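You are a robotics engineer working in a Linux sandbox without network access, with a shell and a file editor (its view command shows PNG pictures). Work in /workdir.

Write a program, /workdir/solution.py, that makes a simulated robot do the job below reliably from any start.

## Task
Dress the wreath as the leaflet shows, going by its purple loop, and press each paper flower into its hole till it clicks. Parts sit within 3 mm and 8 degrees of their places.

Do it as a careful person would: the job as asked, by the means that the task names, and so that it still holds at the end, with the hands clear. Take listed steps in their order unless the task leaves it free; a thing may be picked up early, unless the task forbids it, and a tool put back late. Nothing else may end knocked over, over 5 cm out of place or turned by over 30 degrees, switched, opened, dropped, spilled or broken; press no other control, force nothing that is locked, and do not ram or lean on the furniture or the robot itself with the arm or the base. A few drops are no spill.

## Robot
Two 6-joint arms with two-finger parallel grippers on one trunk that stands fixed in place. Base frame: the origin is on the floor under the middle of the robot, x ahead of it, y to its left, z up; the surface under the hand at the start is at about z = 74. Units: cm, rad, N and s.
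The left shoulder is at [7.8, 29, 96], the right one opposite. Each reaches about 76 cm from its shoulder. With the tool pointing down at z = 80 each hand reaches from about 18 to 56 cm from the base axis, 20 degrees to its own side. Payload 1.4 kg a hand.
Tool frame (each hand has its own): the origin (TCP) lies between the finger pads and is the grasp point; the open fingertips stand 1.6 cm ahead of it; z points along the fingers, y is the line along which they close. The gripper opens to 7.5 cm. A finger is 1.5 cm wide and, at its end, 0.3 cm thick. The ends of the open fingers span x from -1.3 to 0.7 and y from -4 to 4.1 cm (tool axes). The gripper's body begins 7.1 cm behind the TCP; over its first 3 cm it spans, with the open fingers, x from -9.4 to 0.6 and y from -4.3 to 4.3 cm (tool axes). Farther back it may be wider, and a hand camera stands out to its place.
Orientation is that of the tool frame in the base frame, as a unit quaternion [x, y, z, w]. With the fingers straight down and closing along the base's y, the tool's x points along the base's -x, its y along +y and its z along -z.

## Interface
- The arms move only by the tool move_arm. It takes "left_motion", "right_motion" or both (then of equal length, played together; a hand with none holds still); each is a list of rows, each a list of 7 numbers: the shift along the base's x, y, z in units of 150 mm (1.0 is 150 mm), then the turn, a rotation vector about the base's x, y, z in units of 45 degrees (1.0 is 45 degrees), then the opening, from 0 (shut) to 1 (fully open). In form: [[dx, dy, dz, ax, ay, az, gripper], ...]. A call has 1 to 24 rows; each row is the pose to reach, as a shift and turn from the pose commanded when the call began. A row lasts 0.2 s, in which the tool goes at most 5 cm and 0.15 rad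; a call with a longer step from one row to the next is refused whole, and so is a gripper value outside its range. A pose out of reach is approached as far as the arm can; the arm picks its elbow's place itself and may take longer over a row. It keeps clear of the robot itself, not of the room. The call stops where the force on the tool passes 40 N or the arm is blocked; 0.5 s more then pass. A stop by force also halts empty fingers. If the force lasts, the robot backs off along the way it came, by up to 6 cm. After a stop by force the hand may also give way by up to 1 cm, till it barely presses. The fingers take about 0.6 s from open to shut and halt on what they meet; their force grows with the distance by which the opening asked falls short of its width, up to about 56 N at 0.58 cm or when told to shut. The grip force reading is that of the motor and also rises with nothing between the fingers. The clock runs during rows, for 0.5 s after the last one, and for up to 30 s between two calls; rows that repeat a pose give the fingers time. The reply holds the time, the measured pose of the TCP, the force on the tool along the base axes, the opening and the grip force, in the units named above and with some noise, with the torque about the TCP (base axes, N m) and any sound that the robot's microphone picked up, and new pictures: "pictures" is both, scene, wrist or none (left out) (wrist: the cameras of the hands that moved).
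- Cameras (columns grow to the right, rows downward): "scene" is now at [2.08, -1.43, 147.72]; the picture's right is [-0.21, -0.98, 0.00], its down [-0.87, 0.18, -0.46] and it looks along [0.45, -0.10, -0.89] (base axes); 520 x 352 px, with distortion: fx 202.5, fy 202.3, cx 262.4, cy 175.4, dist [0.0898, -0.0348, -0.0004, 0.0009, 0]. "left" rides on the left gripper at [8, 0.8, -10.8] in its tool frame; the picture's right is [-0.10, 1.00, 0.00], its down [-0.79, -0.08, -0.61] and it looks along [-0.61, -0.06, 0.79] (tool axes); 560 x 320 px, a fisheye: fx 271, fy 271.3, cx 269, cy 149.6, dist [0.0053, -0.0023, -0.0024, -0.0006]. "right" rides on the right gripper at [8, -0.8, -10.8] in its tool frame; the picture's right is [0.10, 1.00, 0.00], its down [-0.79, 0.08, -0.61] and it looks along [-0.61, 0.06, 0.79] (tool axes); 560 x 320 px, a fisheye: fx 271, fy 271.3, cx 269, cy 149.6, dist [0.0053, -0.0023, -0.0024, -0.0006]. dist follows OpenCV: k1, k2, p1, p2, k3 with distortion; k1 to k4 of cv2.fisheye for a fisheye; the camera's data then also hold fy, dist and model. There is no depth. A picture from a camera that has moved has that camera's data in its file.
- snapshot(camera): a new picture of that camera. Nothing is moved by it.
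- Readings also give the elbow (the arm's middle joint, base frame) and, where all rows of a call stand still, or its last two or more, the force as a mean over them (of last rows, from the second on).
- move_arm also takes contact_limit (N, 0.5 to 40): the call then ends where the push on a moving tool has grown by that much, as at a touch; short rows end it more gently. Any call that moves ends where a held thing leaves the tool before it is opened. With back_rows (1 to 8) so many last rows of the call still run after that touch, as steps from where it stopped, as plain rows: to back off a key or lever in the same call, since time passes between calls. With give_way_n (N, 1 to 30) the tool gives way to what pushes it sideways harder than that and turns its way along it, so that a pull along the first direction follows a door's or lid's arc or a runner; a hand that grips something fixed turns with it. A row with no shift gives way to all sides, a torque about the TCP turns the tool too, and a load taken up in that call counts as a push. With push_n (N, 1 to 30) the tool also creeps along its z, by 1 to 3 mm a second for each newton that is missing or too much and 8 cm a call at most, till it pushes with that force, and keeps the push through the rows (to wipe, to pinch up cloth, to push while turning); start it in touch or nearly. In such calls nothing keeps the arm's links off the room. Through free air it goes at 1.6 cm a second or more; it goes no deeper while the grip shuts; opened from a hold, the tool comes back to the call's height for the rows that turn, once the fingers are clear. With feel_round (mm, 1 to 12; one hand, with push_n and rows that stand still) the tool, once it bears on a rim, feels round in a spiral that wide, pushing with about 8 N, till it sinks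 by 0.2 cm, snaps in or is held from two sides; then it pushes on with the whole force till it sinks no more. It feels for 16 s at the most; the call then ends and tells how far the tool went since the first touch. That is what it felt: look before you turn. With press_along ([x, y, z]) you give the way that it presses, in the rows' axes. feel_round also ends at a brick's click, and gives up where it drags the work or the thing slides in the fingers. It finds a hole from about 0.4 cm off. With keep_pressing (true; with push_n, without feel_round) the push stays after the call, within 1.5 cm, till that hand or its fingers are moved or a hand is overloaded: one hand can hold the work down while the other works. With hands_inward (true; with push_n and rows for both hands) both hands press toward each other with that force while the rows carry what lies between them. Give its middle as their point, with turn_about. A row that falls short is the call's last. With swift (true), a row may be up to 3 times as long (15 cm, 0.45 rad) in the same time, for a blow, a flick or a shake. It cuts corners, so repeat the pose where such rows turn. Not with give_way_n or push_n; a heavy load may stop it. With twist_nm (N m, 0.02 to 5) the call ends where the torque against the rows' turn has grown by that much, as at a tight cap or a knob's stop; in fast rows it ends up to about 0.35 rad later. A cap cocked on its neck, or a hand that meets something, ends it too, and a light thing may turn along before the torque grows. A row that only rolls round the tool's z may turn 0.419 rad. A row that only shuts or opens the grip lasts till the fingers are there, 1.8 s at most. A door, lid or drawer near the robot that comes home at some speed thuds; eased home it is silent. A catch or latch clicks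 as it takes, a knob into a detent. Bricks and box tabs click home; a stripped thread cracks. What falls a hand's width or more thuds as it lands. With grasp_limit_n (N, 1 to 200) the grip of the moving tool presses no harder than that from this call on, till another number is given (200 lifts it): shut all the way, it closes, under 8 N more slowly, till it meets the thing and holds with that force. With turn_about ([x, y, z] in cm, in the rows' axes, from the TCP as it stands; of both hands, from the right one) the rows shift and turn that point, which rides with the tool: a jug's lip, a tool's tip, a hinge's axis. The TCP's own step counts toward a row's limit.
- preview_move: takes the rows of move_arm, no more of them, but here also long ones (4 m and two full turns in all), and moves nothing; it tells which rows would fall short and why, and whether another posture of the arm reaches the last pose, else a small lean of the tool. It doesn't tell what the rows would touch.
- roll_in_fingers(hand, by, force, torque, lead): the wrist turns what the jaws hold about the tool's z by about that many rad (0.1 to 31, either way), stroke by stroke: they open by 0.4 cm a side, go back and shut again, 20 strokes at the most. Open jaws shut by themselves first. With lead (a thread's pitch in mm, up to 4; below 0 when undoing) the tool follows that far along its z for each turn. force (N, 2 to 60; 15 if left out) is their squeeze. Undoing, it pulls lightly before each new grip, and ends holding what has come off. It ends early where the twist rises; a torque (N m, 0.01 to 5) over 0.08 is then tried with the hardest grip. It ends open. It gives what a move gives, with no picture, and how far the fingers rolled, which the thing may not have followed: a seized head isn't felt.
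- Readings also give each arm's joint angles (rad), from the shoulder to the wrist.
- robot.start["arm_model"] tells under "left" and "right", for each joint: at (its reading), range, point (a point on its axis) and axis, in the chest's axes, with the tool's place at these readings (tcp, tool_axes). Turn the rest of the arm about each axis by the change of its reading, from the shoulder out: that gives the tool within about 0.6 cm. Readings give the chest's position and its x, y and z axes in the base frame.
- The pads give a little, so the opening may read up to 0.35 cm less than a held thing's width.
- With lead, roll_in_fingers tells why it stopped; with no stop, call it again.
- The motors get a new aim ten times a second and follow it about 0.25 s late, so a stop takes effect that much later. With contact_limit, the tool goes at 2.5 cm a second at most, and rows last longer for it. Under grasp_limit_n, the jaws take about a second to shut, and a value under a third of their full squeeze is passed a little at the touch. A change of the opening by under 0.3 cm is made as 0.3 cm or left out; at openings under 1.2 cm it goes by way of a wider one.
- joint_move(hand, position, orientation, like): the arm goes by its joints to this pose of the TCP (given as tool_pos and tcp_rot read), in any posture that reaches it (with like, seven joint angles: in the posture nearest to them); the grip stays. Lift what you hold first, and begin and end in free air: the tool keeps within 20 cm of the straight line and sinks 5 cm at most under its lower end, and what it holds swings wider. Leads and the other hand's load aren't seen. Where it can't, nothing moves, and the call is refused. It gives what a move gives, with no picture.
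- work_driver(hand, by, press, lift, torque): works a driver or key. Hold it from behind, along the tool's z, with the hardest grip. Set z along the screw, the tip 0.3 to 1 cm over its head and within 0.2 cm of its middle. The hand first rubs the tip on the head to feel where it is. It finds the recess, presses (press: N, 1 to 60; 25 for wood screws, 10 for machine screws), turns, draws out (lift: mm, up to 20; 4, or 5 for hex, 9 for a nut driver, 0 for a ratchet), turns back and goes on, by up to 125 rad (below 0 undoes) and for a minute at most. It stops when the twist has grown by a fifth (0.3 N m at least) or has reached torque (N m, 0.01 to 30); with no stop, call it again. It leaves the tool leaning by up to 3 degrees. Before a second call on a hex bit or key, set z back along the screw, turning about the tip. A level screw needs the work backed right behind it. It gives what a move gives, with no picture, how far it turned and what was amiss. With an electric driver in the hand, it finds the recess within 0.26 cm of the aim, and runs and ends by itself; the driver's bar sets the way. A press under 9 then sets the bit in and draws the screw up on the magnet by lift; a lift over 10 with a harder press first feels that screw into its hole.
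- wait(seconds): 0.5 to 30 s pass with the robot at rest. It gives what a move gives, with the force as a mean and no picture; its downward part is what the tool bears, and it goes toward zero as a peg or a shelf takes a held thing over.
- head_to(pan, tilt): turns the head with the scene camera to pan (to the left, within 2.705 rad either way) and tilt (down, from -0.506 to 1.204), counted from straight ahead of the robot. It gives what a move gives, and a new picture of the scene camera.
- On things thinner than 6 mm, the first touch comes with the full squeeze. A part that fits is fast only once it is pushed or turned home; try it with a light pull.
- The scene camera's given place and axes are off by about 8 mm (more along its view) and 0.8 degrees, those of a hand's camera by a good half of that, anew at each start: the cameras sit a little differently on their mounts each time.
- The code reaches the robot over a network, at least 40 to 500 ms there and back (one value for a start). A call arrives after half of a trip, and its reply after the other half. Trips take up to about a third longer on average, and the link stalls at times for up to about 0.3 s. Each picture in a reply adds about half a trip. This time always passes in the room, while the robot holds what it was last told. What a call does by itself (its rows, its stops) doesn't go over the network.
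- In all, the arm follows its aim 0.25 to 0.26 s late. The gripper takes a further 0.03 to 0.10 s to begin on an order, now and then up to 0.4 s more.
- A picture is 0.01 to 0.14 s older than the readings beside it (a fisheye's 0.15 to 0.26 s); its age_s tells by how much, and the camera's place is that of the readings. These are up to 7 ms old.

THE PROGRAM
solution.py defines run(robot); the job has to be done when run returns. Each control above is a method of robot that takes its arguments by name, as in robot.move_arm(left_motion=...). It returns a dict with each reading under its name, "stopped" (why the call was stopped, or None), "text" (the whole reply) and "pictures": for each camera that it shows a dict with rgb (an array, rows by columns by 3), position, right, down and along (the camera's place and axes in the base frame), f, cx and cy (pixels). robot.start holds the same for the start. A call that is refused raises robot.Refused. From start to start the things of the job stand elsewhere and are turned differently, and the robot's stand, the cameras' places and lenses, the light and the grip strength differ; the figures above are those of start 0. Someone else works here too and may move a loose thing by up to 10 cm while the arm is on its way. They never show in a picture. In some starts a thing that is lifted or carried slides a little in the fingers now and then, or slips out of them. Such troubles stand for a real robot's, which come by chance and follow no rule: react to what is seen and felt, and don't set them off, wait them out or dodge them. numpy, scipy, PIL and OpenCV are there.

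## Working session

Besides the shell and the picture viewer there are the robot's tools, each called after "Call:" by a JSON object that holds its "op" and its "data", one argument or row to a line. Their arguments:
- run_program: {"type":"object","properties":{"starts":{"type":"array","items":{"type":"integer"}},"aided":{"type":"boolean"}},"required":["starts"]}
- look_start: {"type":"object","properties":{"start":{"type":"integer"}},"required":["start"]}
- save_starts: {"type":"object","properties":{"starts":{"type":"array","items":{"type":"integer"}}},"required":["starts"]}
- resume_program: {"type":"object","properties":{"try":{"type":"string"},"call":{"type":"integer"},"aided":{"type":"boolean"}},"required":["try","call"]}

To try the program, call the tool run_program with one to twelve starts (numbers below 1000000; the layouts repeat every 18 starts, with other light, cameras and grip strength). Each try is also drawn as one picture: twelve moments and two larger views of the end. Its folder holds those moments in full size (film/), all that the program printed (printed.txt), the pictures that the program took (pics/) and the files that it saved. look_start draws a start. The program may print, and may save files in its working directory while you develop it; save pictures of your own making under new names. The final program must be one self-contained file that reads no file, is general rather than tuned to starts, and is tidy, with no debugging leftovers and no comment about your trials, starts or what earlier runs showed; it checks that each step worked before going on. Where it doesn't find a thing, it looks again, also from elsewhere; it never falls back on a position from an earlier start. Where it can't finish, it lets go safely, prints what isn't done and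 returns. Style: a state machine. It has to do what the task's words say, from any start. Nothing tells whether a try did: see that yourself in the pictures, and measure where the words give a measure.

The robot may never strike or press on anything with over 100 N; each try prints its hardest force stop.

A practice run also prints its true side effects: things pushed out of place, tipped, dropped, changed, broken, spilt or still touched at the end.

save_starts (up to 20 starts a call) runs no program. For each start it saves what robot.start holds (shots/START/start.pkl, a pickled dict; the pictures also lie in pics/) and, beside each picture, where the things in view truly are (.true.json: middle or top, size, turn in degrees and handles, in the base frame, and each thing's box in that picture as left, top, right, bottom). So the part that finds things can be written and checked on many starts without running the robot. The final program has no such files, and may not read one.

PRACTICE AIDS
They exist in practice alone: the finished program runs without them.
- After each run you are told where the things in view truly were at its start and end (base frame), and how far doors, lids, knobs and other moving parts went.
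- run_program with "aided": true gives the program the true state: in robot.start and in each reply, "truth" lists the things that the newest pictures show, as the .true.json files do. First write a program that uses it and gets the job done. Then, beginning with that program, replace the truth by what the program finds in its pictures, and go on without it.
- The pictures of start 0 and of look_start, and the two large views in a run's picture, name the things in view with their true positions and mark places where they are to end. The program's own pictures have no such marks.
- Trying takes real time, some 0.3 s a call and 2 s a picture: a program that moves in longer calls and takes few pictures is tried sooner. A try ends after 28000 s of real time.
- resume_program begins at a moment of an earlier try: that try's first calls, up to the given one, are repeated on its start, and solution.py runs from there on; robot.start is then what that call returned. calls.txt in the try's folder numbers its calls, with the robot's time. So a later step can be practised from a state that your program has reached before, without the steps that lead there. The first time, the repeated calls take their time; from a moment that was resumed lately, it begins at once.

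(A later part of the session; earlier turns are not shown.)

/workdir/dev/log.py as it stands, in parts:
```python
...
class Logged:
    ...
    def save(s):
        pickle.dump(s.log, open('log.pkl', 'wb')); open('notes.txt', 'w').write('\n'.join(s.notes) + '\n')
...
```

```bash
cd /workdir; grep -E '!!|BAD SEAT|REFUSED|Trace' runs/028_*/notes.txt | cut -c1-200; wc -l runs/028_*/calls.txt; cat dev/log.py dev/e11.py
```

```text
runs/028_start120005/notes.txt:107:    !! move_arm  ['heard: snap']
runs/028_start120005/notes.txt:147:    !! move_arm  ['heard: snap']
runs/028_start120005/notes.txt:231:    !! move_arm  ['heard: snap']
runs/028_start120005/notes.txt:317:    !! move_arm  ['heard: snap']
runs/028_start120005/notes.txt:374:    !! move_arm  ['heard: snap']
runs/028_start120005/notes.txt:413:    !! move_arm  ['heard: snap']
runs/028_start120005/notes.txt:464:    !! move_arm  ['heard: snap']
runs/028_start120005/notes.txt:533:    !! move_arm  ['heard: snap']
runs/028_start120005/notes.txt:575:    !! move_arm  ['heard: snap']
runs/028_start120005/notes.txt:639:    !! move_arm  ['heard: snap']
runs/028_start120005/notes.txt:707:    !! move_arm  ['heard: snap']
runs/028_start120005/notes.txt:744:    !! move_arm  ['heard: snap']
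runs/028_start120005/notes.txt:826:    !! move_arm  ['heard: snap']
runs/028_start120005/notes.txt:871:    !! move_arm  ['heard: snap']
runs/028_start120005/notes.txt:985:    !! move_arm  ['heard: snap']
runs/028_start1287/notes.txt:94:    !! move_arm  ['heard: snap']
runs/028_start1287/notes.txt:159:    !! move_arm  ['heard: snap']
runs/028_start1287/notes.txt:285:    !! move_arm  ['heard: snap']
runs/028_start1287/notes.txt:327:    !! move_arm  ['heard: snap']
runs/028_start1287/notes.txt:378:    !! move_arm  ['heard: snap']
runs/028_start1287/notes.txt:416:    !! move_arm  ['heard: snap']
runs/028_start1287/notes.txt:471:    !! move_arm  ['heard: snap']
runs/028_start1287/notes.txt:514:    !! move_arm  ['heard: snap']
runs/028_start1287/notes.txt:550:    !! move_arm  ['heard: snap']
runs/028_start1287/notes.txt:596:    !! move_arm  ['heard: snap']
runs/028_start1287/notes.txt:665:    !! move_arm  ['heard: snap']
runs/028_start1287/notes.txt:707:    !! move_arm  ['heard: snap']
runs/028_start1287/notes.txt:770:    !! move_arm  ['heard: snap']
runs/028_start1287/notes.txt:896:    !! move_arm  ['heard: snap']
runs/028_start1287/notes.txt:985:    !! move_arm  ['heard: snap']
runs/028_start146225/notes.txt:107:    !! move_arm  ['heard: snap']
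runs/028_start146225/notes.txt:254:    !! move_arm  ['heard: snap']
runs/028_start146225/notes.txt:303:    !! move_arm  ['heard: snap']
runs/028_start146225/notes.txt:354:    !! move_arm  ['heard: snap']
runs/028_start146225/notes.txt:399:    !! move_arm  ['heard: snap']
runs/028_start146225/notes.txt:453:    !! move_arm  ['heard: snap']
runs/028_start146225/notes.txt:498:    !! move_arm  ['heard: snap']
runs/028_start146225/notes.txt:562:    !! move_arm  ['heard: snap']
runs/028_start146225/notes.txt:600:    !! move_arm  ['heard: snap']
runs/028_start146225/notes.txt:642:    !! move_arm  ['heard: snap']
runs/028_start146225/notes.txt:703:    !! move_arm  ['heard: snap']
runs/028_start146225/notes.txt:762:    !! move_arm  ['heard: snap']
runs/028_start146225/notes.txt:817:    !! move_arm  ['heard: snap']
runs/028_start146225/notes.txt:885:    !! move_arm  ['heard: snap']
runs/028_start146225/notes.txt:944:    !! move_arm  ['heard: snap']
runs/028_start16933/notes.txt:133:    !! move_arm  ['heard: snap']
runs/028_start16933/notes.txt:181:    !! move_arm  ['heard: snap']
runs/028_start16933/notes.txt:233:    !! move_arm  ['heard: snap']
runs/028_start16933/notes.txt:318:    !! move_arm  ['heard: snap']
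runs/028_start16933/notes.txt:359:    !! move_arm  ['heard: snap']
runs/028_start16933/notes.txt:400:    !! move_arm  ['heard: snap']
runs/028_start16933/notes.txt:460:    !! move_arm  ['heard: snap']
runs/028_start16933/notes.txt:501:    !! move_arm  ['heard: snap']
runs/028_start16933/notes.txt:541:    !! move_arm  ['heard: snap']
runs/028_start16933/notes.txt:613:    !! move_arm  ['heard: snap']
runs/028_start16933/notes.txt:755:    !! move_arm  ['heard: snap']
runs/028_start16933/notes.txt:832:    !! move_arm  ['heard: snap']
runs/028_start16933/notes.txt:885:    !! move_arm  ['heard: snap']
runs/028_start16933/notes.txt:923:    !! move_arm  ['heard: snap']
runs/028_start16933/notes.txt:1002:    !! move_arm  ['the right forearm leant on something, up to 11 N']
runs/028_start16933/notes.txt:1004:    !! move_arm  ['the right forearm leant on something, up to 11 N']
runs/028_start16933/notes.txt:1005:    !! move_arm  ['the right forearm leant on something, up to 14 N']
runs/028_start16933/notes.txt:1007:    !! move_arm  ['the right forearm leant on something, up to 14 N']
runs/028_start16933/notes.txt:1008:    !! move_arm  ['the right forearm leant on something, up to 12 N']
runs/028_start16933/notes.txt:1009:    !! move_arm  ['the right forearm leant on something, up to 11 N']
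runs/028_start16933/notes.txt:1051:    !! move_arm  ['heard: snap']
runs/028_start1820/notes.txt:112:    !! move_arm  ['heard: snap']
runs/028_start1820/notes.txt:160:    !! move_arm  ['heard: snap']
runs/028_start1820/notes.txt:230:    !! move_arm  ['heard: snap']
runs/028_start1820/notes.txt:312:    !! move_arm  ['heard: snap']
runs/028_start1820/notes.txt:357:    !! move_arm  ['heard: snap']
runs/028_start1820/notes.txt:409:    !! move_arm  ['heard: snap']
runs/028_start1820/notes.txt:474:    !! move_arm  ['heard: snap']
runs/028_start1820/notes.txt:515:    !! move_arm  ['heard: snap']
runs/028_start1820/notes.txt:558:    !! move_arm  ['heard: snap']
runs/028_start1820/notes.txt:615:    !! move_arm  ['heard: snap']
runs/028_start1820/notes.txt:677:    !! move_arm  ['heard: snap']
runs/028_start1820/notes.txt:717:    !! move_arm  ['heard: snap']
runs/028_start1820/notes.txt:759:    !! move_arm  ['heard: snap']
runs/028_start1820/notes.txt:799:    !! move_arm  ['heard: snap']
runs/028_start1820/notes.txt:821:    !! move_arm stopped in row 1 (right hand): the held thing left the tool; the commanded pose is now the measured one []
runs/028_start1820/notes.txt:889:    !! move_arm  ['heard: snap']
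runs/028_start20013/notes.txt:93:    !! move_arm  ['heard: snap']
runs/028_start20013/notes.txt:137:    !! move_arm  ['heard: snap']
runs/028_start20013/notes.txt:236:    !! move_arm  ['heard: snap']
runs/028_start20013/notes.txt:340:    !! move_arm  ['heard: snap']
runs/028_start20013/notes.txt:376:    !! move_arm  ['heard: snap']
runs/028_start20013/notes.txt:416:    !! move_arm  ['heard: snap']
runs/028_start20013/notes.txt:455:    !! move_arm  ['heard: snap']
runs/028_start20013/notes.txt:491:    !! move_arm  ['heard: snap']
runs/028_start20013/notes.txt:562:    !! move_arm  ['heard: snap']
runs/028_start20013/notes.txt:607:    !! move_arm  ['heard: snap']
runs/028_start20013/notes.txt:672:    !! move_arm  ['heard: snap']
runs/028_start20013/notes.txt:711:    !! move_arm  ['heard: snap']
runs/028_start20013/notes.txt:793:    !! move_arm  ['heard: snap']
runs/028_start20013/notes.txt:854:    !! move_arm  ['heard: snap']
runs/028_start20013/notes.txt:928:    !! move_arm  ['heard: snap']
runs/028_start221794/notes.txt:103:    !! move_arm  ['heard: snap']
runs/028_start221794/notes.txt:150:    !! move_arm  ['heard: snap']
runs/028_start221794/notes.txt:198:    !! move_arm  ['heard: snap']
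runs/028_start221794/notes.txt:239:    !! move_arm  ['heard: snap']
runs/028_start221794/notes.txt:303:    !! move_arm  ['heard: snap']
runs/028_start221794/notes.txt:356:    !! move_arm  ['heard: snap']
runs/028_start221794/notes.txt:424:    !! move_arm  ['heard: snap']
runs/028_start221794/notes.txt:468:    !! move_arm  ['heard: snap']
runs/028_start221794/notes.txt:556:    !! move_arm  ['heard: snap']
runs/028_start221794/notes.txt:595:    !! move_arm  ['heard: snap']
runs/028_start221794/notes.txt:658:    !! move_arm  ['heard: snap']
runs/028_start221794/notes.txt:707:    !! move_arm  ['heard: snap']
runs/028_start221794/notes.txt:779:    !! move_arm  ['heard: snap']
runs/028_start221794/notes.txt:863:    !! move_arm  ['heard: snap']
runs/028_start221794/notes.txt:911:    !! move_arm  ['heard: snap']
runs/028_start42214/notes.txt:163:    !! move_arm  ['heard: snap']
runs/028_start42214/notes.txt:199:    !! move_arm  ['heard: snap']
runs/028_start42214/notes.txt:240:    !! move_arm  ['heard: snap']
runs/028_start42214/notes.txt:278:    !! move_arm  ['heard: snap']
runs/028_start42214/notes.txt:324:    !! move_arm  ['heard: snap']
runs/028_start42214/notes.txt:371:    !! move_arm  ['heard: snap']
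runs/028_start42214/notes.txt:429:    !! move_arm  ['heard: snap']
runs/028_start42214/notes.txt:494:    !! move_arm  ['heard: snap']
runs/028_start42214/notes.txt:534:    !! move_arm  ['heard: snap']
runs/028_start42214/notes.txt:606:    !! move_arm  ['heard: snap']
runs/028_start42214/notes.txt:663:    !! move_arm  ['heard: snap']
runs/028_start42214/notes.txt:709:    !! move_arm  ['heard: snap']
runs/028_start42214/notes.txt:884:    !! move_arm  ['heard: snap']
runs/028_start42214/notes.txt:937:    !! move_arm  ['heard: snap']
runs/028_start42214/notes.txt:982:    !! move_arm  ['heard: snap']
runs/028_start6791/notes.txt:102:    !! move_arm  ['heard: snap']
runs/028_start6791/notes.txt:151:    !! move_arm  ['heard: snap']
runs/028_start6791/notes.txt:218:    !! move_arm  ['heard: snap']
runs/028_start6791/notes.txt:245:    !! move_arm stopped in row 1 (left hand): the held thing left the tool; the commanded pose is now the measured one []
runs/028_start6791/notes.txt:446:    !! move_arm  ['heard: snap']
runs/028_start6791/notes.txt:506:    !! move_arm  ['heard: snap']
runs/028_start6791/notes.txt:542:    !! move_arm  ['heard: snap']
runs/028_start6791/notes.txt:603:    !! move_arm  ['heard: snap']
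runs/028_start6791/notes.txt:648:    !! move_arm  ['heard: snap']
runs/028_start6791/notes.txt:686:    !! move_arm  ['heard: snap']
runs/028_start6791/notes.txt:735:    !! move_arm  ['heard: snap']
runs/028_start6791/notes.txt:803:    !! move_arm  ['heard: snap']
runs/028_start6791/notes.txt:858:    !! move_arm  ['heard: snap']
runs/028_start6791/notes.txt:940:    !! move_arm  ['heard: snap']
runs/028_start6791/notes.txt:979:    !! move_arm  ['heard: snap']
runs/028_start6791/notes.txt:1020:    !! move_arm  ['heard: snap']
runs/028_start73807/notes.txt:120:    !! move_arm  ['heard: snap']
runs/028_start73807/notes.txt:169:    !! move_arm  ['heard: snap']
runs/028_start73807/notes.txt:276:    !! move_arm  ['heard: snap']
runs/028_start73807/notes.txt:332:    !! move_arm  ['heard: snap']
runs/028_start73807/notes.txt:415:    !! move_arm  ['heard: snap']
runs/028_start73807/notes.txt:457:    !! move_arm  ['heard: snap']
runs/028_start73807/notes.txt:525:    !! move_arm  ['heard: snap']
runs/028_start73807/notes.txt:588:    !! move_arm  ['heard: snap']
runs/028_start73807/notes.txt:638:    !! move_arm  ['heard: snap']
runs/028_start73807/notes.txt:709:    !! move_arm  ['heard: snap']
runs/028_start73807/notes.txt:779:    !! move_arm  ['heard: snap']
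runs/028_start73807/notes.txt:834:    !! move_arm stopped in row 5 (right hand): the force on the tool passed its limit at 40 N (the readings are from after the stop); the commanded pose is now the me
runs/028_start73807/notes.txt:874:    !! move_arm  ['heard: snap']
runs/028_start73807/notes.txt:913:    !! move_arm  ['heard: snap']
runs/028_start73807/notes.txt:961:    !! move_arm  ['heard: snap']
runs/028_start73807/notes.txt:1042:    !! move_arm  ['heard: snap']
runs/028_start948/notes.txt:111:    !! move_arm  ['heard: snap']
runs/028_start948/notes.txt:161:    !! move_arm  ['heard: snap']
runs/028_start948/notes.txt:218:    !! move_arm  ['heard: snap']
runs/028_start948/notes.txt:266:    !! move_arm  ['heard: snap']
runs/028_start948/notes.txt:313:    !! move_arm  ['heard: snap']
runs/028_start948/notes.txt:359:    !! move_arm  ['heard: snap']
runs/028_start948/notes.txt:398:    !! move_arm  ['heard: snap']
runs/028_start948/notes.txt:461:    !! move_arm  ['heard: snap']
runs/028_start948/notes.txt:502:    !! move_arm  ['heard: snap']
runs/028_start948/notes.txt:571:    !! move_arm  ['heard: snap']
runs/028_start948/notes.txt:639:    !! move_arm  ['heard: snap']
runs/028_start948/notes.txt:685:    !! move_arm  ['heard: snap']
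runs/028_start948/notes.txt:727:    !! move_arm  ['heard: snap']
runs/028_start948/notes.txt:772:    !! move_arm  ['heard: snap']
runs/028_start948/notes.txt:794:    !! move_arm stopped in row 3 (left hand): the held thing left the tool; the commanded pose is now the measured one []
runs/028_start948/notes.txt:857:    !! move_arm  ['heard: snap']
   992 runs/028_start120005/calls.txt
   991 runs/028_start1287/calls.txt
   951 runs/028_start146225/calls.txt
  1059 runs/028_start16933/calls.txt
   880 runs/028_start181832/calls.txt
   896 runs/028_start1820/calls.txt
   936 runs/028_start20013/calls.txt
   918 runs/028_start221794/calls.txt
   990 runs/028_start42214/calls.txt
  1027 runs/028_start6791/calls.txt
  1049 runs/028_start73807/calls.txt
   864 runs/028_start948/calls.txt
 11553 total


# ---------------------------------------------------------------- DEV
import pickle, traceback, time
np.set_printoptions(suppress=True, linewidth=220, precision=2)
class Logged:
    def __init__(s, robot):
        s._r = robot; s.start = robot.start; s.Refused = robot.Refused; s.log = [('start', {}, robot.start)]; s.notes = []
        s.truth = robot.start.get('truth', [])
    def __getattr__(s, name):
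        f = getattr(s._r, name)
        def call(**k):
            try: r = f(**k)
            except s.Refused as e:
                s.note('REFUSED', name, e); raise
            s.log.append((name, k, r))
            if r.get('truth'): s.truth = r['truth']
            return r
        return call
    def note(s, *a):
        s.notes.append(f'{len(s.log)-1}: ' + ' '.join(str(np.round(x, 2)) if isinstance(x, (float, np.ndarray)) else str(x) for x in a))
    def save(s):
        pickle.dump(s.log, open('log.pkl', 'wb')); open('notes.txt', 'w').write('\n'.join(s.notes) + '\n')
def extra(r):
    return [l for l in r['text'].split('\n') if l and not l.startswith(('left_', 'right_', 'chest', 'head pan', 'clock', 'pictures', 'stops so far', 'stopped in', 'left joints allow', 'right joints allow'))]
def run(robot):
    R = Logged(robot); watch(R); job = Job(R)
    drive(R, job, job.prepare, lambda j, n: n == 'survey' and j.link.state['clock'] > 2800)
```

```bash
cd /workdir; sed -n 815,880p runs/028_start181832/calls.txt | awk '{printf "%s %s %s | ", $1,$2,$4} NR%6==0{print ""}'; echo; ls -la --time-style=full-iso runs/028_start181832/ runs/028_start181832/film | head -40; ls runs/028_start181832/pics | wc -l; for d in runs/028_*; do echo $d $(ls $d/pics | wc -l) $(du -sh $d/log.pkl 2>/dev/null | cut -f1) $(tail -n1 $d/calls.txt); done; ls -la --time-style=full-iso runs/028_start181832/pics | tail -n 8
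```

```text
815 1826.6 move_arm | 816 1826.9 snapshot | 817 1828.7 move_arm | 818 1829.0 snapshot | 819 1832.2 move_arm | 820 1832.5 snapshot | 
821 1833.9 move_arm | 822 1835.4 move_arm | 823 1837.9 move_arm | 824 1842.6 move_arm | 825 1843.7 joint_move | 826 1844.0 snapshot | 
827 1849.7 move_arm | 828 1850.7 joint_move | 829 1851.0 snapshot | 830 1858.0 move_arm | 831 1859.0 joint_move | 832 1859.3 snapshot | 
833 1869.8 move_arm | 834 1870.8 joint_move | 835 1871.1 snapshot | 836 1875.5 move_arm | 837 1878.6 move_arm | 838 1878.9 snapshot | 
839 1884.8 move_arm | 840 1886.2 move_arm | 841 1888.7 move_arm | 842 1889.0 snapshot | 843 1897.6 move_arm | 844 1898.8 joint_move | 
845 1899.1 snapshot | 846 1899.8 snapshot | 847 1902.4 move_arm | 848 1902.7 snapshot | 849 1905.1 move_arm | 850 1907.6 move_arm | 
851 1907.9 snapshot | 852 1909.9 move_arm | 853 1910.2 snapshot | 854 1912.3 move_arm | 855 1912.7 snapshot | 856 1914.5 move_arm | 
857 1914.8 snapshot | 858 1917.8 move_arm | 859 1918.1 snapshot | 860 1919.4 move_arm | 861 1921.0 move_arm | 862 1923.3 move_arm | 
863 1927.8 move_arm | 864 1928.8 joint_move | 865 1929.2 snapshot | 866 1936.4 move_arm | 867 1937.4 joint_move | 868 1937.7 snapshot | 
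869 1943.8 move_arm | 870 1944.7 joint_move | 871 1945.1 snapshot | 872 1952.3 move_arm | 873 1953.3 joint_move | 874 1953.7 snapshot | 
875 1960.0 move_arm | 876 1961.0 joint_move | 877 1961.3 snapshot | 878 1966.5 move_arm | 879 1967.5 joint_move | 880 1967.8 snapshot | 

runs/028_start181832/:
total 1584
drwxr-xr-x   4 agent agent    4096 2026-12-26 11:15:58.993628598 +0000 .
drwxr-xr-x 113 agent agent    4096 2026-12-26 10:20:49.945777203 +0000 ..
-rw-r--r--   1 agent agent   18963 1970-01-01 00:00:00.000000000 +0000 calls.txt
drwxr-xr-x   2 agent agent    4096 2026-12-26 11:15:52.165628904 +0000 film
-rw-r--r--   1 agent agent 1456224 1970-01-01 00:00:00.000000000 +0000 film.png
drwxr-xr-x   2 agent agent   20480 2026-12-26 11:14:43.681631980 +0000 pics
-rw-r--r--   1 agent agent       0 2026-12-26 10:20:48.631378552 +0000 printed.txt
-rw-r--r--   1 agent agent  104544 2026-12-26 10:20:48.283323193 +0000 solution.py

runs/028_start181832/film:
total 2656
drwxr-xr-x 2 agent agent   4096 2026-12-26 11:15:52.165628904 +0000 .
drwxr-xr-x 4 agent agent   4096 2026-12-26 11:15:58.993628598 +0000 ..
-rw-r--r-- 1 agent agent 236023 1970-01-01 00:00:00.000000000 +0000 00_0s.png
-rw-r--r-- 1 agent agent 212043 1970-01-01 00:00:00.000000000 +0000 01_95s.png
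-rw-r--r-- 1 agent agent 230622 1970-01-01 00:00:00.000000000 +0000 02_184s.png
-rw-r--r-- 1 agent agent 209318 1970-01-01 00:00:00.000000000 +0000 03_436s.png
-rw-r--r-- 1 agent agent 213466 1970-01-01 00:00:00.000000000 +0000 04_679s.png
-rw-r--r-- 1 agent agent 227052 1970-01-01 00:00:00.000000000 +0000 05_867s.png
-rw-r--r-- 1 agent agent 226741 1970-01-01 00:00:00.000000000 +0000 06_1106s.png
-rw-r--r-- 1 agent agent 226792 1970-01-01 00:00:00.000000000 +0000 07_1320s.png
-rw-r--r-- 1 agent agent 222688 1970-01-01 00:00:00.000000000 +0000 08_1555s.png
-rw-r--r-- 1 agent agent 225227 1970-01-01 00:00:00.000000000 +0000 09_1758s.png
-rw-r--r-- 1 agent agent 228306 1970-01-01 00:00:00.000000000 +0000 10_1900s.png
-rw-r--r-- 1 agent agent 229290 1970-01-01 00:00:00.000000000 +0000 11_1968s.png
552
runs/028_start120005 570 151M 992 2111.3 s snapshot
runs/028_start1287 598 158M 991 2245.8 s snapshot
runs/028_start146225 566 150M 951 2064.6 s snapshot
runs/028_start16933 652 173M 1059 2602.3 s snapshot
runs/028_start181832 552 880 1967.8 s snapshot
runs/028_start1820 542 144M 896 2026.6 s snapshot
runs/028_start20013 566 150M 936 2047.1 s snapshot
runs/028_start221794 564 149M 918 2040.0 s snapshot
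runs/028_start42214 596 158M 990 2048.5 s snapshot
runs/028_start6791 618 164M 1027 2307.2 s snapshot
runs/028_start73807 642 170M 1049 2757.4 s snapshot
runs/028_start948 526 139M 864 2151.3 s snapshot
-rw-r--r-- 1 agent agent    272 1970-01-01 00:00:00.000000000 +0000 915_scene.json
-rw-r--r-- 1 agent agent 265313 1970-01-01 00:00:00.000000000 +0000 915_scene.png
-rw-r--r-- 1 agent agent    275 1970-01-01 00:00:00.000000000 +0000 918_right.json
-rw-r--r-- 1 agent agent 258455 1970-01-01 00:00:00.000000000 +0000 918_right.png
-rw-r--r-- 1 agent agent    272 1970-01-01 00:00:00.000000000 +0000 921_scene.json
-rw-r--r-- 1 agent agent 265101 1970-01-01 00:00:00.000000000 +0000 921_scene.png
-rw-r--r-- 1 agent agent    272 1970-01-01 00:00:00.000000000 +0000 924_right.json
-rw-r--r-- 1 agent agent 289679 1970-01-01 00:00:00.000000000 +0000 924_right.png
```

```bash
cd /workdir; cat src/p9_job.py
```

```text
# ---------------------------------------------------------------- the job

class Job:
    """A state machine. Each state is a method that returns the next one, or None at the end."""

    HEAD_POSES = ((0, 1.05), (0, 0.8), (0.3, 0.95), (-0.3, 0.95))
    PARKED = np.array([1.25, -0.1, 1.5, 1.5, 0, 0])
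    GRIP_FORCE = 20
    MOST_TRIES = 12
    MOST_SWEEPS = 8

    def __init__(self, robot):
        self.link, self.world = Link(robot), World()
        self.arms = list(self.link.arms.values())
        self.scene_shift = np.zeros(3)
        self.sweeps = self.setbacks = 0
        self.flower = self.hold = None
        self.glimpses = []
        self.order = self.outlook = self.grasp = self.hole = self.heading = self.mouth = self.clicks = None

    # Steps that the states share.

    def travel(self, arm, goal, rest=2):
        arm.go(goal, plan_route(self.world, arm, goal, self.hold if arm is self.arm else None), rest)
        arm.resume()
        return np.abs(arm.angles - goal).max() < 0.1

    def park(self, arm):
        goal = self.PARKED * [arm.sense, 1, 1, 1, 1, 1]
        for _ in range(3):
            if np.abs(arm.angles - goal).max() < 0.1 or self.travel(arm, goal, rest=0):
                return
            self.rise(arm, 6)

    def rise(self, arm, by):
        """Straight up, or else up and toward the middle of the arm's range."""
        p, _ = arm.pose()
        out = (p - arm.chain.base) * [1, 1, 0]
        aside = unit(out) * np.sign(40 - norm(out))
        return any(arm.line(p + by * (UP + share * aside), step=1.5, rest=2) for share in (0, 0.5))

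    def scene(self):
        view = View(self.link.call("snapshot", camera="scene")["pictures"]["scene"])
        view.position += self.scene_shift
        return view

    def look_at(self, target, distance, other_ray=None):
        self.arm.grip = 1.0
        self.travel(self.arm, plan_view(self.world, self.arm, target, distance, other_ray))
        return self.arm.look()

    def update_ring(self, view):
        ring = find_ring(view, self.world.ring)
        if ring is not None:
            if abs(wrap(ring[2] - self.world.ring[2])) < 0.12:
                ring[2] = self.world.ring[2]  # the hands' cameras know it better
            self.world.ring = ring

    def calibrate(self, arm):
        """Find the arm's errors from looks at the ring. Gives the ring's pose, or None."""
        views = []
        for angles in plan_calibration(self.world, arm):
            self.travel(arm, angles, rest=4)
            views.append(arm.look())
        self.park(arm)
        sights = [(view, *found) for view in views if (found := number_eyelets(view, self.world.ring[2]))]
        if len(sights) < 5:
            return None
        ring, misfit = fit_arm(arm, sights, find_fingertips(views))
        return ring if misfit < 1.8 else None

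    def holds(self):
        """Whether the fingers have a bloom between them."""
        return self.arm.opening > self.hold.kind.width - 1.5

    def over(self, point):
        """The tool's pose that holds the flower upright with its tip at a point."""
        R = holding(self.hold, self.heading)
        return point - R @ self.hold.tip, R

    def let_go(self):
        self.hold = None
        self.arm.set_grip(self.arm.opening + 1.1, rest=2)
        self.rise(self.arm, 7)
        return self.survey

    # The states.

    def prepare(self):
        """Find the wreath, read the leaflet and calibrate the arms."""
        world = self.world
        for arm in self.arms:
            arm.resume()
            self.park(arm)
        for pan, tilt in self.HEAD_POSES:
            view = View(self.link.call("head_to", pan=pan, tilt=tilt)["pictures"]["scene"])
            world.ring = find_ring(view)
            world.pattern = None if world.ring is None else read_leaflet(view, world.ring)
            if world.pattern:
                break
        else:
            print("Could not find the wreath and read the leaflet.")
            return None
        self.link.call("head_to", pan=self.HEAD_POSES[0][0], tilt=self.HEAD_POSES[0][1])
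        world.note_furnishings(self.scene())
        shifts = []
        for arm in self.arms:
            for _ in range(3):
                ring = self.calibrate(arm)
                self.update_ring(self.scene())
                if ring is not None:
                    shifts.append(ring[:2] - world.ring[:2])
                    world.ring[2] = ring[2]
                    break
            else:
                print(f"Could not calibrate the {arm.side} arm.")
                return None
        shifts = [shift for shift in shifts if norm(shift) < 3.5]
        self.scene_shift[:2] = np.mean(shifts, 0) if shifts else 0
        view = self.scene()
        self.update_ring(view)
        world.note_furnishings(view)
        self.order = plan_order(world, self.arms)
        return self.survey

    def survey(self):
        """With the arms out of the way, see where everything is and choose the next flower."""
        world = self.world
        self.hold, self.glimpses = None, []
        for arm in self.arms:
            self.park(arm)
        view = self.scene()
        self.update_ring(view)
        world.boards = find_boards(view, world.table > 0, world.boards)
        world.note_blooms(view)
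        free = [k for k in self.order if k not in world.seated]
        choices = [(k, flower, arm) for k in free for flower in world.flowers for arm in self.arms
                   if flower.colour == world.pattern[k] and flower.tries < self.MOST_TRIES]
        if world.missing() and self.sweeps < (1 if choices and choices[0][0] == free[0] else 3 if choices else self.MOST_SWEEPS):
            return self.sweep
        if not choices:
            return None

        def delay(choice):
            k, flower, arm = choice
            to_flower, to_hole = norm((np.array([flower.waist, world.holes[k]]) - arm.chain.base)[:, :2])
            return (50 * free.index(k) + 2 * flower.tries ** 2 - 15 * (flower is self.flower)
                    + max(to_flower, 45) + 0.1 * to_flower + 0.5 * max(to_hole, 40))

        self.hole, self.flower, self.arm = min(choices, key=delay)
        return self.inspect if self.flower.axis is None else self.plan

    def sweep(self):
        """Look for the flowers that the head cannot see, beginning at the table's front edge."""
        world = self.world
        self.sweeps += 1
        for x, y in ((20, 8), (20, 34), (world.ring[0], 0), (world.ring[0], 30), (world.ring[0] + 16, 25)):
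            for self.arm in self.arms:
                if world.missing():
                    world.note_blooms(self.look_at(np.array([x, world.ring[1] + self.arm.sense * y, RING_TOP]), 25))
                    self.park(self.arm)
        return self.survey

    def inspect(self):
        """Find the flower's pose from two close looks."""
        world, flower = self.world, self.flower
        flower.tries += 0.25
        self.glimpses = []
        for _ in range(2):
            view = self.look_at(flower.waist, 17, self.glimpses[0].ray if self.glimpses else None)
            if not self.glimpses:
                world.note_blooms(view)
                world.note_boards(view)
            self.glimpses.append(Glimpse(view, flower.colour, flower.waist, doubt=0.2))
            if not self.glimpses[-1].good:
                break
        if self.locate():
            return self.plan
        world.decoys.append(flower.waist)
        world.flowers = [other for other in world.flowers if other is not flower]
        return self.survey

    def locate(self):
        """Fit the flower to the glimpses, true to the last one. False if they show no such flower."""
        flower = self.flower
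        if not all(glimpse.good for glimpse in self.glimpses):
            return False
        waist, axis, slip, likeness = fit_flower(self.glimpses, flower.waist, functools.partial(self.world.oddness, flower.kind))
        if (likeness < 0.7 or norm(slip) > 1.2 or not TABLE_Z < waist[2] < TABLE_Z + 9
                or any(norm(self.world.in_hole(k).waist - waist) < 2.5 for k in self.world.seated)):
            return False
        flower.waist, flower.axis = waist + slip, axis
        self.world.settle(flower, self.glimpses[-1].ray)
        return True

    def plan(self):
        """Choose the arm and the grasp."""
        world, flower = self.world, self.flower
        self.outlook = {arm: insertion_costs(world, arm, self.hole) for arm in self.arms}
        grasps = {arm: plan_grasp(world, arm, flower, self.outlook) for arm in self.arms}
        arm = min(grasps, key=lambda arm: grasps[arm].cost - 2.5 * (arm is self.arm and bool(self.glimpses)))
        self.grasp = grasps[arm]
        if self.grasp.cost > HOPELESS + 4 * flower.tries:
            flower.tries += 1
            self.flower = None
            return self.survey
        if arm is self.arm and self.glimpses:
            return self.take
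        self.park(self.arm)
        self.arm = arm
        return self.inspect if flower.tries < self.MOST_TRIES else self.survey

    def take(self):
        """Look once more from just above the flower, grip it and lift it."""
        world, arm, flower, grasp = self.world, self.arm, self.flower, self.grasp
        arm.grip = min(1.0, grasp.opening / arm.FULL_OPENING)
        arrived = self.travel(arm, arm.solve(grasp.p + grasp.way, grasp.R))
        view, before = arm.look(), flower.waist
        self.glimpses.append(Glimpse(view, flower.colour, before))
        if arrived and self.locate() and norm(flower.waist - before) < 2:
            world.note_boards(view)
            self.grasp = grasp = plan_grasp(world, arm, flower, self.outlook, near=grasp)
            arm.grip = min(1.0, grasp.opening / arm.FULL_OPENING)
            if self.descend() and self.grip():
                world.flowers.remove(flower)
                self.setbacks = 0
                self.withdraw()
                return self.carry
        arm.failures.append(arm.solve(grasp.p, grasp.R))
        self.hold = flower.axis = None
        flower.tries += 1
        self.withdraw()
        return self.survey

    def descend(self):
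        """Bring the open fingers round the flower. Where a look shows them off it, come in anew."""
        arm, flower, grasp = self.arm, self.flower, self.grasp
        aim, wanted = grasp.p, (flower.waist - grasp.p) @ grasp.R
        weights = [1, 2, 1] if flower.axis[2] > 0.95 else 1
        for tolerance in (0.4, 0.5, 0.75):
            if not (arm.line(aim + grasp.way, grasp.R) and arm.line(aim, grasp.R, step=0.7, rest=2)):
                return False
            p, R = arm.pose()
            self.glimpses[3:] = [Glimpse(arm.look(), flower.colour, flower.waist)]
            if p[2] > aim[2] + 0.9 or not self.locate():
                return False
            miss = flower.waist - R @ wanted - p
            if norm(miss @ R * weights) < tolerance:
                return True
            aim = aim + 0.9 * miss
            if norm(aim - grasp.p) > 2:
                return False
        return False

    def grip(self):
        """Shut the fingers, gently at first. Draw a flower out of its hole, and see that its board stays behind."""
        arm, flower = self.arm, self.flower
        p, R = arm.pose()
        self.hold = Flower(flower.colour, (flower.waist - p) @ R * [1, 0, 1], flower.axis @ R, flower.tries)
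        arm.set_grip(0, rest=0, grasp_limit_n=4)
        arm.set_grip(0, rest=2, grasp_limit_n=self.GRIP_FORCE)
        gripped = self.holds()
        if gripped and self.world.planted(flower):
            p, R = arm.pose()
            arm.line(p + 3 * UP, step=0.4, rest=2)
            if self.world.level(flower.waist) == BOARD_TOP and not shows_hole(arm.look(), flower.waist):
                arm.line(p + 0.3 * UP, R, step=0.4, rest=2)
                gripped = False
        if not gripped:
            arm.set_grip(self.grasp.opening)
        return gripped

    def withdraw(self):
        """Leave a flower's place the way the hand came, if it is down there."""
        p, way = self.arm.pose()[0], self.grasp.way
        share = 1 - (p - self.grasp.p)[2] / way[2]
        if share > 0.3 and not self.arm.line(p + share * way + UP, step=1.5, rest=2):
            self.rise(self.arm, 7)

    def carry(self):
        """See how the flower sits in the fingers, and decide where it goes."""
        if not self.holds():
            return self.let_go()
        self.hold = see_hold(self.arm.look(), self.hold)
        cost, self.heading = plan_insertion(self.world, self.arm, self.hold, self.hole)
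        if cost < detour_cost(self.outlook, self.hold.kind, slant_of(self.hold.axis)) + 1.5 and self.setbacks < 3:
            return self.approach
        return self.lay_down

    def approach(self):
        """Bring the flower over its hole, and check that neither it nor the wreath has moved."""
        arm, before = self.arm, self.hold
        goal = arm.solve(*self.over(self.world.holes[self.hole] + HOVER * UP))
        if not self.travel(arm, goal):
            arm.failures.append(goal)
            self.setbacks += 1
            return self.carry
        view = arm.look()
        if not self.holds():
            return self.let_go()
        self.hold = see_hold(view, before)
        if self.world.stray_leaves(self.scene()) > 0.05:
            return self.find_wreath
        if self.hold.axis @ before.axis < np.cos(0.15) or norm(self.hold.waist - before.waist) > 1:
            self.setbacks += 0.5
            return self.carry
        return self.thread

    def find_wreath(self):
        """The wreath has been moved: stand aside, and let the head find it."""
        arm, world = self.arm, self.world
        self.setbacks += 1
        aside = lifted(world.ring[:2] + [-4, 34 * arm.sense], TABLE_Z + 13)
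        self.travel(arm, arm.solve(aside, stance(bearing(aside - arm.chain.base), 0.3)), rest=0)
        self.update_ring(self.scene())
        return self.carry

    def thread(self):
        """Set the peg into its hole. Where it meets the ring beside the hole, that tells the ring's true level."""
        world, arm, planned = self.world, self.arm, self.hold
        self.clicks, self.mouth, doubts = self.link.clicks, world.holes[self.hole], 0
        level = first_level = None
        for _ in range(7):
            swing = arm.jacobian(self.hold.tip)[:, 1]
            if doubts > 2 or not arm.line(*self.over(self.mouth + 1.1 * swing / swing[2]), step=1.3, rest=2):
                break
            view, before = arm.look(), self.hold
            if not self.holds():
                return self.let_go()
            seen = see_peg(view, before)
            self.hold = seen or see_bloom(view, before)
            expected = view.on_level(view.project(self.mouth), RING_TOP)
            hole, clarity = locate_eyelet(view, expected, self.tip(), arm.pose()[1] @ self.hold.axis, 1.8)
            if clarity < 0.44 or self.hold.axis @ planned.axis < np.cos(0.3) or norm(hole - world.holes[self.hole]) > 2.5:
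                break
            if level is None:
                world.note_hole(self.hole, hole)
                level = first_level = ring_level(view) - 0.1
            self.mouth = view.on_level(view.project(hole), level)
            if seen is None or seen.axis @ before.axis < np.cos(0.08):
                doubts += 1
                continue
            self.stroke(self.mouth - 0.1 * UP)
            ahead, aside, hidden = see_contact(arm.look(), seen, self.mouth)
            ray = unit(self.mouth - view.position)
            farther = (ahead + (self.mouth - self.tip())[:2] @ unit(ray[:2])) / norm(ray[:2])
            for depth in (0.6, 1.2):
                if not hidden and -1.1 < ahead < 0.35 and abs(aside) < 0.35:
                    self.sink(depth)
                    ahead, aside, hidden = see_contact(arm.look(), seen, self.mouth)
            if self.clicked():
                return self.press
            if hidden or (self.tip()[2] < first_level - 0.62 and -1.2 < ahead < 0 and abs(aside) < 0.4):
                self.sink(self.tip()[2] + PEG - level)
                return self.press
            self.dip_to(level + 1.0)
            level -= np.clip(farther, -0.6, 0.6) * ray[2]
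        arm.failures.append(arm.solve(*self.over(self.mouth - PEG * UP)))
        return self.reconsider()

    def reconsider(self):
        self.setbacks += 1
        self.hold.tries += 0.25
        self.rise(self.arm, HOVER)
        return self.carry

    def tip(self):
        p, R = self.arm.pose()
        return p + R @ self.hold.tip

    def dip_to(self, z, beyond=0.0, rest=0):
        self.arm.dip((z - self.tip()[2]) / self.arm.jacobian(self.hold.tip)[2, 1] + beyond, rest)

    def sink(self, by):
        self.arm.line(self.arm.pose()[0] - by * UP, step=0.4, rest=2)

    def stroke(self, aim):
        """Aim with the wrist, then come down by the shoulder alone, so that the other joints keep their aim."""
        arm = self.arm
        for _ in range(2):
            change = np.linalg.solve(arm.jacobian(self.hold.tip)[:, [1, 3, 4]], aim - self.tip())
            arm.land(np.r_[0, 0, 0, change[1:], 0], 0.0025)
        self.dip_to(aim[2], beyond=0.02, rest=3)

    def threaded(self):
        """Whether the held flower stands upright with its peg well inside the hole."""
        self.hold = see_bloom(self.arm.look(), self.hold)
        off = self.tip() - self.mouth
        return self.holds() and norm(off[:2]) < 0.8 and off[2] < -0.3 and (self.arm.pose()[1] @ self.hold.axis)[2] > np.cos(0.25)

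    def clicked(self):
        return self.link.clicks > self.clicks

    def press_with(self, point, forces):
        """Press with a point of the tool, harder each time, till the flower clicks."""
        for force in forces:
            if not self.clicked():
                self.arm.press(point, [0.6 * force, 0.85 * force] + [force] * 4 + [0.5 * force, 6])
        self.arm.press(point, [0], rest=1)
        if self.clicked():
            self.world.seated.add(self.hole)
        return self.clicked()

    def press(self):
        """Press the flower home in the grip."""
        if not self.clicked() and not self.threaded():
            return self.reconsider()
        if self.press_with(self.hold.tip, PRESS_FORCES[:1]):
            return self.let_go()
        return self.push_home if self.threaded() else self.reconsider()

    def push_home(self):
        """Let the threaded flower stand by itself, and press on its top with the fingertips."""
        world, arm, hold = self.world, self.arm, self.hold
        top, (p, R) = self.tip() + hold.kind.height * UP, arm.pose()
        self.hold = None
        arm.set_grip(arm.opening + 1.1, rest=3)
        if arm.line(lifted(p[:2], top[2] + 3.5), R, rest=1):
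            arm.set_grip(0.8)
            above = top + 1.5 * UP - R @ PRESSING_POINT
            if arm.line(above, R, step=0.4, rest=1) and arm.line(above - 2 * UP, R, step=0.3, rest=1):
                self.press_with(PRESSING_POINT, PRESS_FORCES)
        if self.hole not in world.seated:
            self.flower = world.in_hole(self.hole)
            self.flower.tries = hold.tries + 1
            world.flowers.append(self.flower)
        self.rise(arm, 6)
        return self.survey

    def lay_down(self):
        """Lay the flower where an arm can take it in a better grip."""
        world, arm, hold = self.world, self.arm, self.hold
        for _ in range(3):
            p, R = plan_lay_down(world, arm, hold, self.outlook)
            if self.travel(arm, arm.solve(p + 6.5 * UP, R), rest=1) and (not self.holds() or arm.line(p, R, step=0.8, rest=2)):
                break
            arm.failures.append(arm.solve(p, R))
        if self.holds():
            self.flower = Flower(hold.colour, p + R @ hold.waist, R @ hold.axis, hold.tries + 0.25)
            world.settle(self.flower, -UP)
            world.flowers.append(self.flower)
        return self.let_go()

    def finish(self):
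        """Leave the hands empty and clear, and say what is not done."""
        if self.hold:
            self.lay_down()
        for arm in self.arms:
            self.park(arm)
        left = [k + 1 for k in range(HOLES) if k not in self.world.seated]
        print(f"Not done: holes {left}, counted clockwise from the loop." if left else "Every flower has clicked into its hole.")


def run(robot):
    job = Job(robot)
    state = job.prepare
    for _ in range(600):
        state = state()
        if state is None:
            break
    job.finish()
```

```bash
cd /workdir; for d in runs/028_* runs/027_*; do echo $d $(stat -c '%y' $d/pics | cut -c12-19) $(stat -c '%y' $d | cut -c12-19) $(tail -n1 $d/calls.txt); done; ls runs/028_start181832/pics | grep png | tail -n 24 | tr '\n' ' '; df -h /workdir /tmp; free -g
```

```text
runs/028_start120005 11:20:15 11:21:27 992 2111.3 s snapshot
runs/028_start1287 11:22:23 11:23:10 991 2245.8 s snapshot
runs/028_start146225 11:19:00 11:20:01 951 2064.6 s snapshot
runs/028_start16933 11:28:49 11:30:02 1059 2602.3 s snapshot
runs/028_start181832 11:14:43 11:15:58 880 1967.8 s snapshot
runs/028_start1820 11:17:28 11:18:44 896 2026.6 s snapshot
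runs/028_start20013 11:21:40 11:22:28 936 2047.1 s snapshot
runs/028_start221794 11:20:22 11:21:29 918 2040.0 s snapshot
runs/028_start42214 11:18:03 11:19:23 990 2048.5 s snapshot
runs/028_start6791 11:24:14 11:25:20 1027 2307.2 s snapshot
runs/028_start73807 11:28:16 11:29:12 1049 2757.4 s snapshot
runs/028_start948 11:18:20 11:19:23 864 2151.3 s snapshot
runs/027_start72 10:00:22 10:01:06 1050 2264.8 s snapshot
runs/027_start73 09:54:06 09:55:22 839 1785.8 s snapshot
runs/027_start75 10:03:00 10:03:57 933 2154.4 s snapshot
runs/027_start78 09:56:28 09:57:25 923 1926.9 s snapshot
runs/027_start80 10:00:55 10:01:52 920 1932.8 s snapshot
runs/027_start81 10:04:06 10:05:09 1025 2484.8 s snapshot
runs/027_start82 09:47:49 09:49:03 796 1619.4 s snapshot
runs/027_start83 10:03:02 10:03:41 1055 2144.5 s snapshot
runs/027_start85 10:04:06 10:05:05 1011 2317.1 s snapshot
runs/027_start86 09:59:14 10:00:17 933 2026.0 s snapshot
runs/027_start87 10:04:25 10:05:16 1004 2241.4 s snapshot
runs/027_start88 10:03:55 10:05:04 946 2394.8 s snapshot
858_right.png 860_right.png 862_right.png 864_right.png 870_scene.png 873_right.png 876_right.png 879_right.png 882_right.png 886_right.png 889_right.png 890_scene.png 892_right.png 895_right.png 897_right.png 899_right.png 901_right.png 903_right.png 909_scene.png 912_right.png 915_scene.png 918_right.png 921_scene.png 924_right.png Filesystem      Size  Used Avail Use% Mounted on
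/dev/vda        252G   19G   63G  23% /
/dev/vda        252G   19G   63G  23% /
               total        used        free      shared  buff/cache   available
Mem:               3           0           3           0           0           3
Swap:              0           0           0
```

View /workdir/runs/028_start181832/film.png

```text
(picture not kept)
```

```bash
cd /workdir; python3 -c "
from PIL import Image
d='runs/028_start181832/pics/'
ims=[Image.open(d+n).convert('RGB') for n in ('912_right.png','918_right.png','924_right.png','921_scene.png')]
W=Image.new('RGB',(1120,680))
for i,im in enumerate(ims): W.paste(im,((i%2)*560,(i//2)*325))
W.save('v/a.png')"; for n in 912_right 918_right 924_right 921_scene; do cat runs/028_start181832/pics/$n.json; echo; done; cat dev/exp.py
```

```text
{"position": [57.74, -68.8, 95.22], "right": [-0.7342, -0.0157, -0.6787], "down": [-0.2054, 0.958, 0.1999], "along": [0.6471, 0.2861, -0.7067], "f": 271.0, "cx": 269.0, "cy": 149.6, "fy": 271.3, "dist": [0.0053, -0.0023, -0.0024, -0.0006], "model": "fisheye", "age_s": 0.204}
{"position": [57.54, -69.11, 96.34], "right": [-0.7104, -0.078, -0.6994], "down": [-0.2074, 0.973, 0.1021], "along": [0.6726, 0.2175, -0.7074], "f": 271.0, "cx": 269.0, "cy": 149.6, "fy": 271.3, "dist": [0.0053, -0.0023, -0.0024, -0.0006], "model": "fisheye", "age_s": 0.223}
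{"position": [19.38, -36.2, 96.47], "right": [0.3206, 0.867, 0.3817], "down": [0.8319, -0.4502, 0.3242], "along": [0.4528, 0.2136, -0.8657], "f": 271.0, "cx": 269.0, "cy": 149.6, "fy": 271.3, "dist": [0.0053, -0.0023, -0.0024, -0.0006], "model": "fisheye", "age_s": 0.206}
{"position": [2.55, -0.01, 148.02], "right": [-0.0015, -1.0, 0.0], "down": [-0.8684, 0.0013, -0.4959], "along": [0.4959, -0.0008, -0.8684], "f": 218.0, "cx": 262.4, "cy": 175.4, "fy": 217.8, "dist": [0.0898, -0.0348, -0.0004, 0.0009, 0], "model": "radial", "age_s": 0.019}
def true_ring(W):
    a = np.radians(W['yaw'] + 90); return np.array([W['centre'][0] - .9 * np.cos(a), W['centre'][1] - .9 * np.sin(a), a])
def calibrate_truth(link, R, side):
    arm = link.arms[side]
    W = [t for t in R.start['truth'] if 'leafy' in t['name']][0]; ring = true_ring(W)
    c = np.r_[ring[:2], RING_TOP]; rng = np.random.default_rng(0); n = 3000
    Rt = stance(bearing(c - arm.chain.base) + rng.uniform(-1.5, 1.5, n), rng.uniform(-.4, .7, n)) @ rot(2, rng.uniform(-.7, .7, n))
    look = unit(arm.mount[1] @ [0, -.25, 1]); p = c - apply(Rt, arm.mount[0] + look * rng.uniform(22, 36, n)[:, None])
    a = arm.solve(p, Rt); cam = p + Rt @ arm.mount[0]
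    ok = (arm.chain.room(a) > .15) & (p[:, 2] > 87) & (cam[:, 2] > 88) & (p[:, 0] < ring[0] + 8) & ((Rt @ look)[:, 2] < -.6) & (cam[:, 0] > 18)
    a = a[ok]; ch = [a[np.argmin(norm(a - a.mean(0)))]]
    for _ in range(6): ch.append(a[np.argmax(norm((a[:, None] - np.array(ch)) * [2, 2, 2, 1, 1, .7]).min(1))])
    ch.sort(key=lambda a: a[5]); sights = []; views = []
    for a in ch:
        hop(arm, a, rest=4); v = arm.look(); views.append(v); m = number_eyelets(v, ring[2])
        if m: sights.append((v, *m))
    got, q = fit_arm(arm, sights, find_fingertips(views))
    ring = true_ring(near(R, c, 'leafy'))
    arm.errors[13:15] += ring[:2] - got[:2]
    R.note('calib', side, len(sights), 'q', float(q), 'ring off', (got - ring) * [1, 1, 57.3], np.degrees(arm.errors[:6]), arm.errors[6:9], arm.errors[13:])
    R.note('ERRORS', side, arm.errors.tolist())
    return ring
def hop(arm, a, rest=0):
    for lift in (0, .15, .3, .45):
        mid = (arm.angles + a) / 2 - [0, lift, lift / 2, -1.5 * lift, 0, 0]
        p, M = arm.chain.forward(np.vstack([np.linspace(arm.angles, mid, 9), np.linspace(mid, a, 9)]))
        z = np.minimum(p[:, 2], (p + M @ arm.mount[0])[:, 2])
        if z.min() > min(85, z[0] - .3, z[-1] - .3): break
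    if lift: arm.go(mid)
    return arm.go(a, rest=rest)
def park(link, side):
    arm = link.arms[side]; hop(arm, np.array([1.25 * arm.sense, -.1, 1.5, 1.5, 0, 0]))
def state(link, R, side, tag=''):
    arm = link.arms[side]; p, M = arm.pose(); r = link.state
    R.note(tag, 'p', p, 'lean', float(np.degrees(np.arccos(-M[2, 2]))), 'lag', ((arm.angles - arm.command) * 1000).round().astype(int), 'F', r[side + '_wrist_force'], 'o', r[side + '_opening'], r[side + '_gripper_force'], r['stopped'] or '', extra(r) or '')
def near(R, p, name='head'):
    T = [t for t in R.truth if name in t['name']]
    if not T: return None
    return min(T, key=lambda t: norm(np.array(t['centre']) - p))
def tell(R, p):
    t = near(R, p); W = near(R, p, 'leafy')
    if t: R.note('   truth', t['name'][:5], t['centre'], 'tilt', t['tilt'], 'foot', t['foot_top_z'][0], 'wreath', W and W['centre'][:2], W and W['yaw'])
    return t
def restore(R, run, call):
    "link as it was after that call of an earlier try"
    L = pickle.load(open(f'/workdir/runs/{run}/log.pkl', 'rb')); now = R.start; R.start = L[0][2]; link = Link(R); R.start = now
    cmd = {s: link.arms[s].chain.forward(link.arms[s].angles) for s in SIDES}
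    for name, k, r in L[1:call + 1]:
        if 'clock' in r:
            link.state = r
            for a in link.arms.values(): a.update()
        if name == 'joint_move': cmd[k['hand']] = np.array(k['position']), Rotation.from_quat(k['orientation']).as_matrix()
        for s in SIDES:
            if s + '_motion' in k:
                m = np.array(k[s + '_motion'][-1]); cmd[s] = cmd[s][0] + 15 * m[:3], turn(m[3:6] * np.pi / 4) @ cmd[s][1]; link.arms[s].grip = m[6]
    for s in SIDES: link.arms[s].command = link.arms[s].chain.inverse(*cmd[s])
    for l in open(f'/workdir/runs/{run}/notes.txt'):
        if 'ERRORS' in l: link.arms[l.split()[2]].errors = np.array(eval(l[l.index('['):]))
    R.note('restored', list(now.keys())[-6:], link.state['clock'], now.get('clock'))
    return link
```

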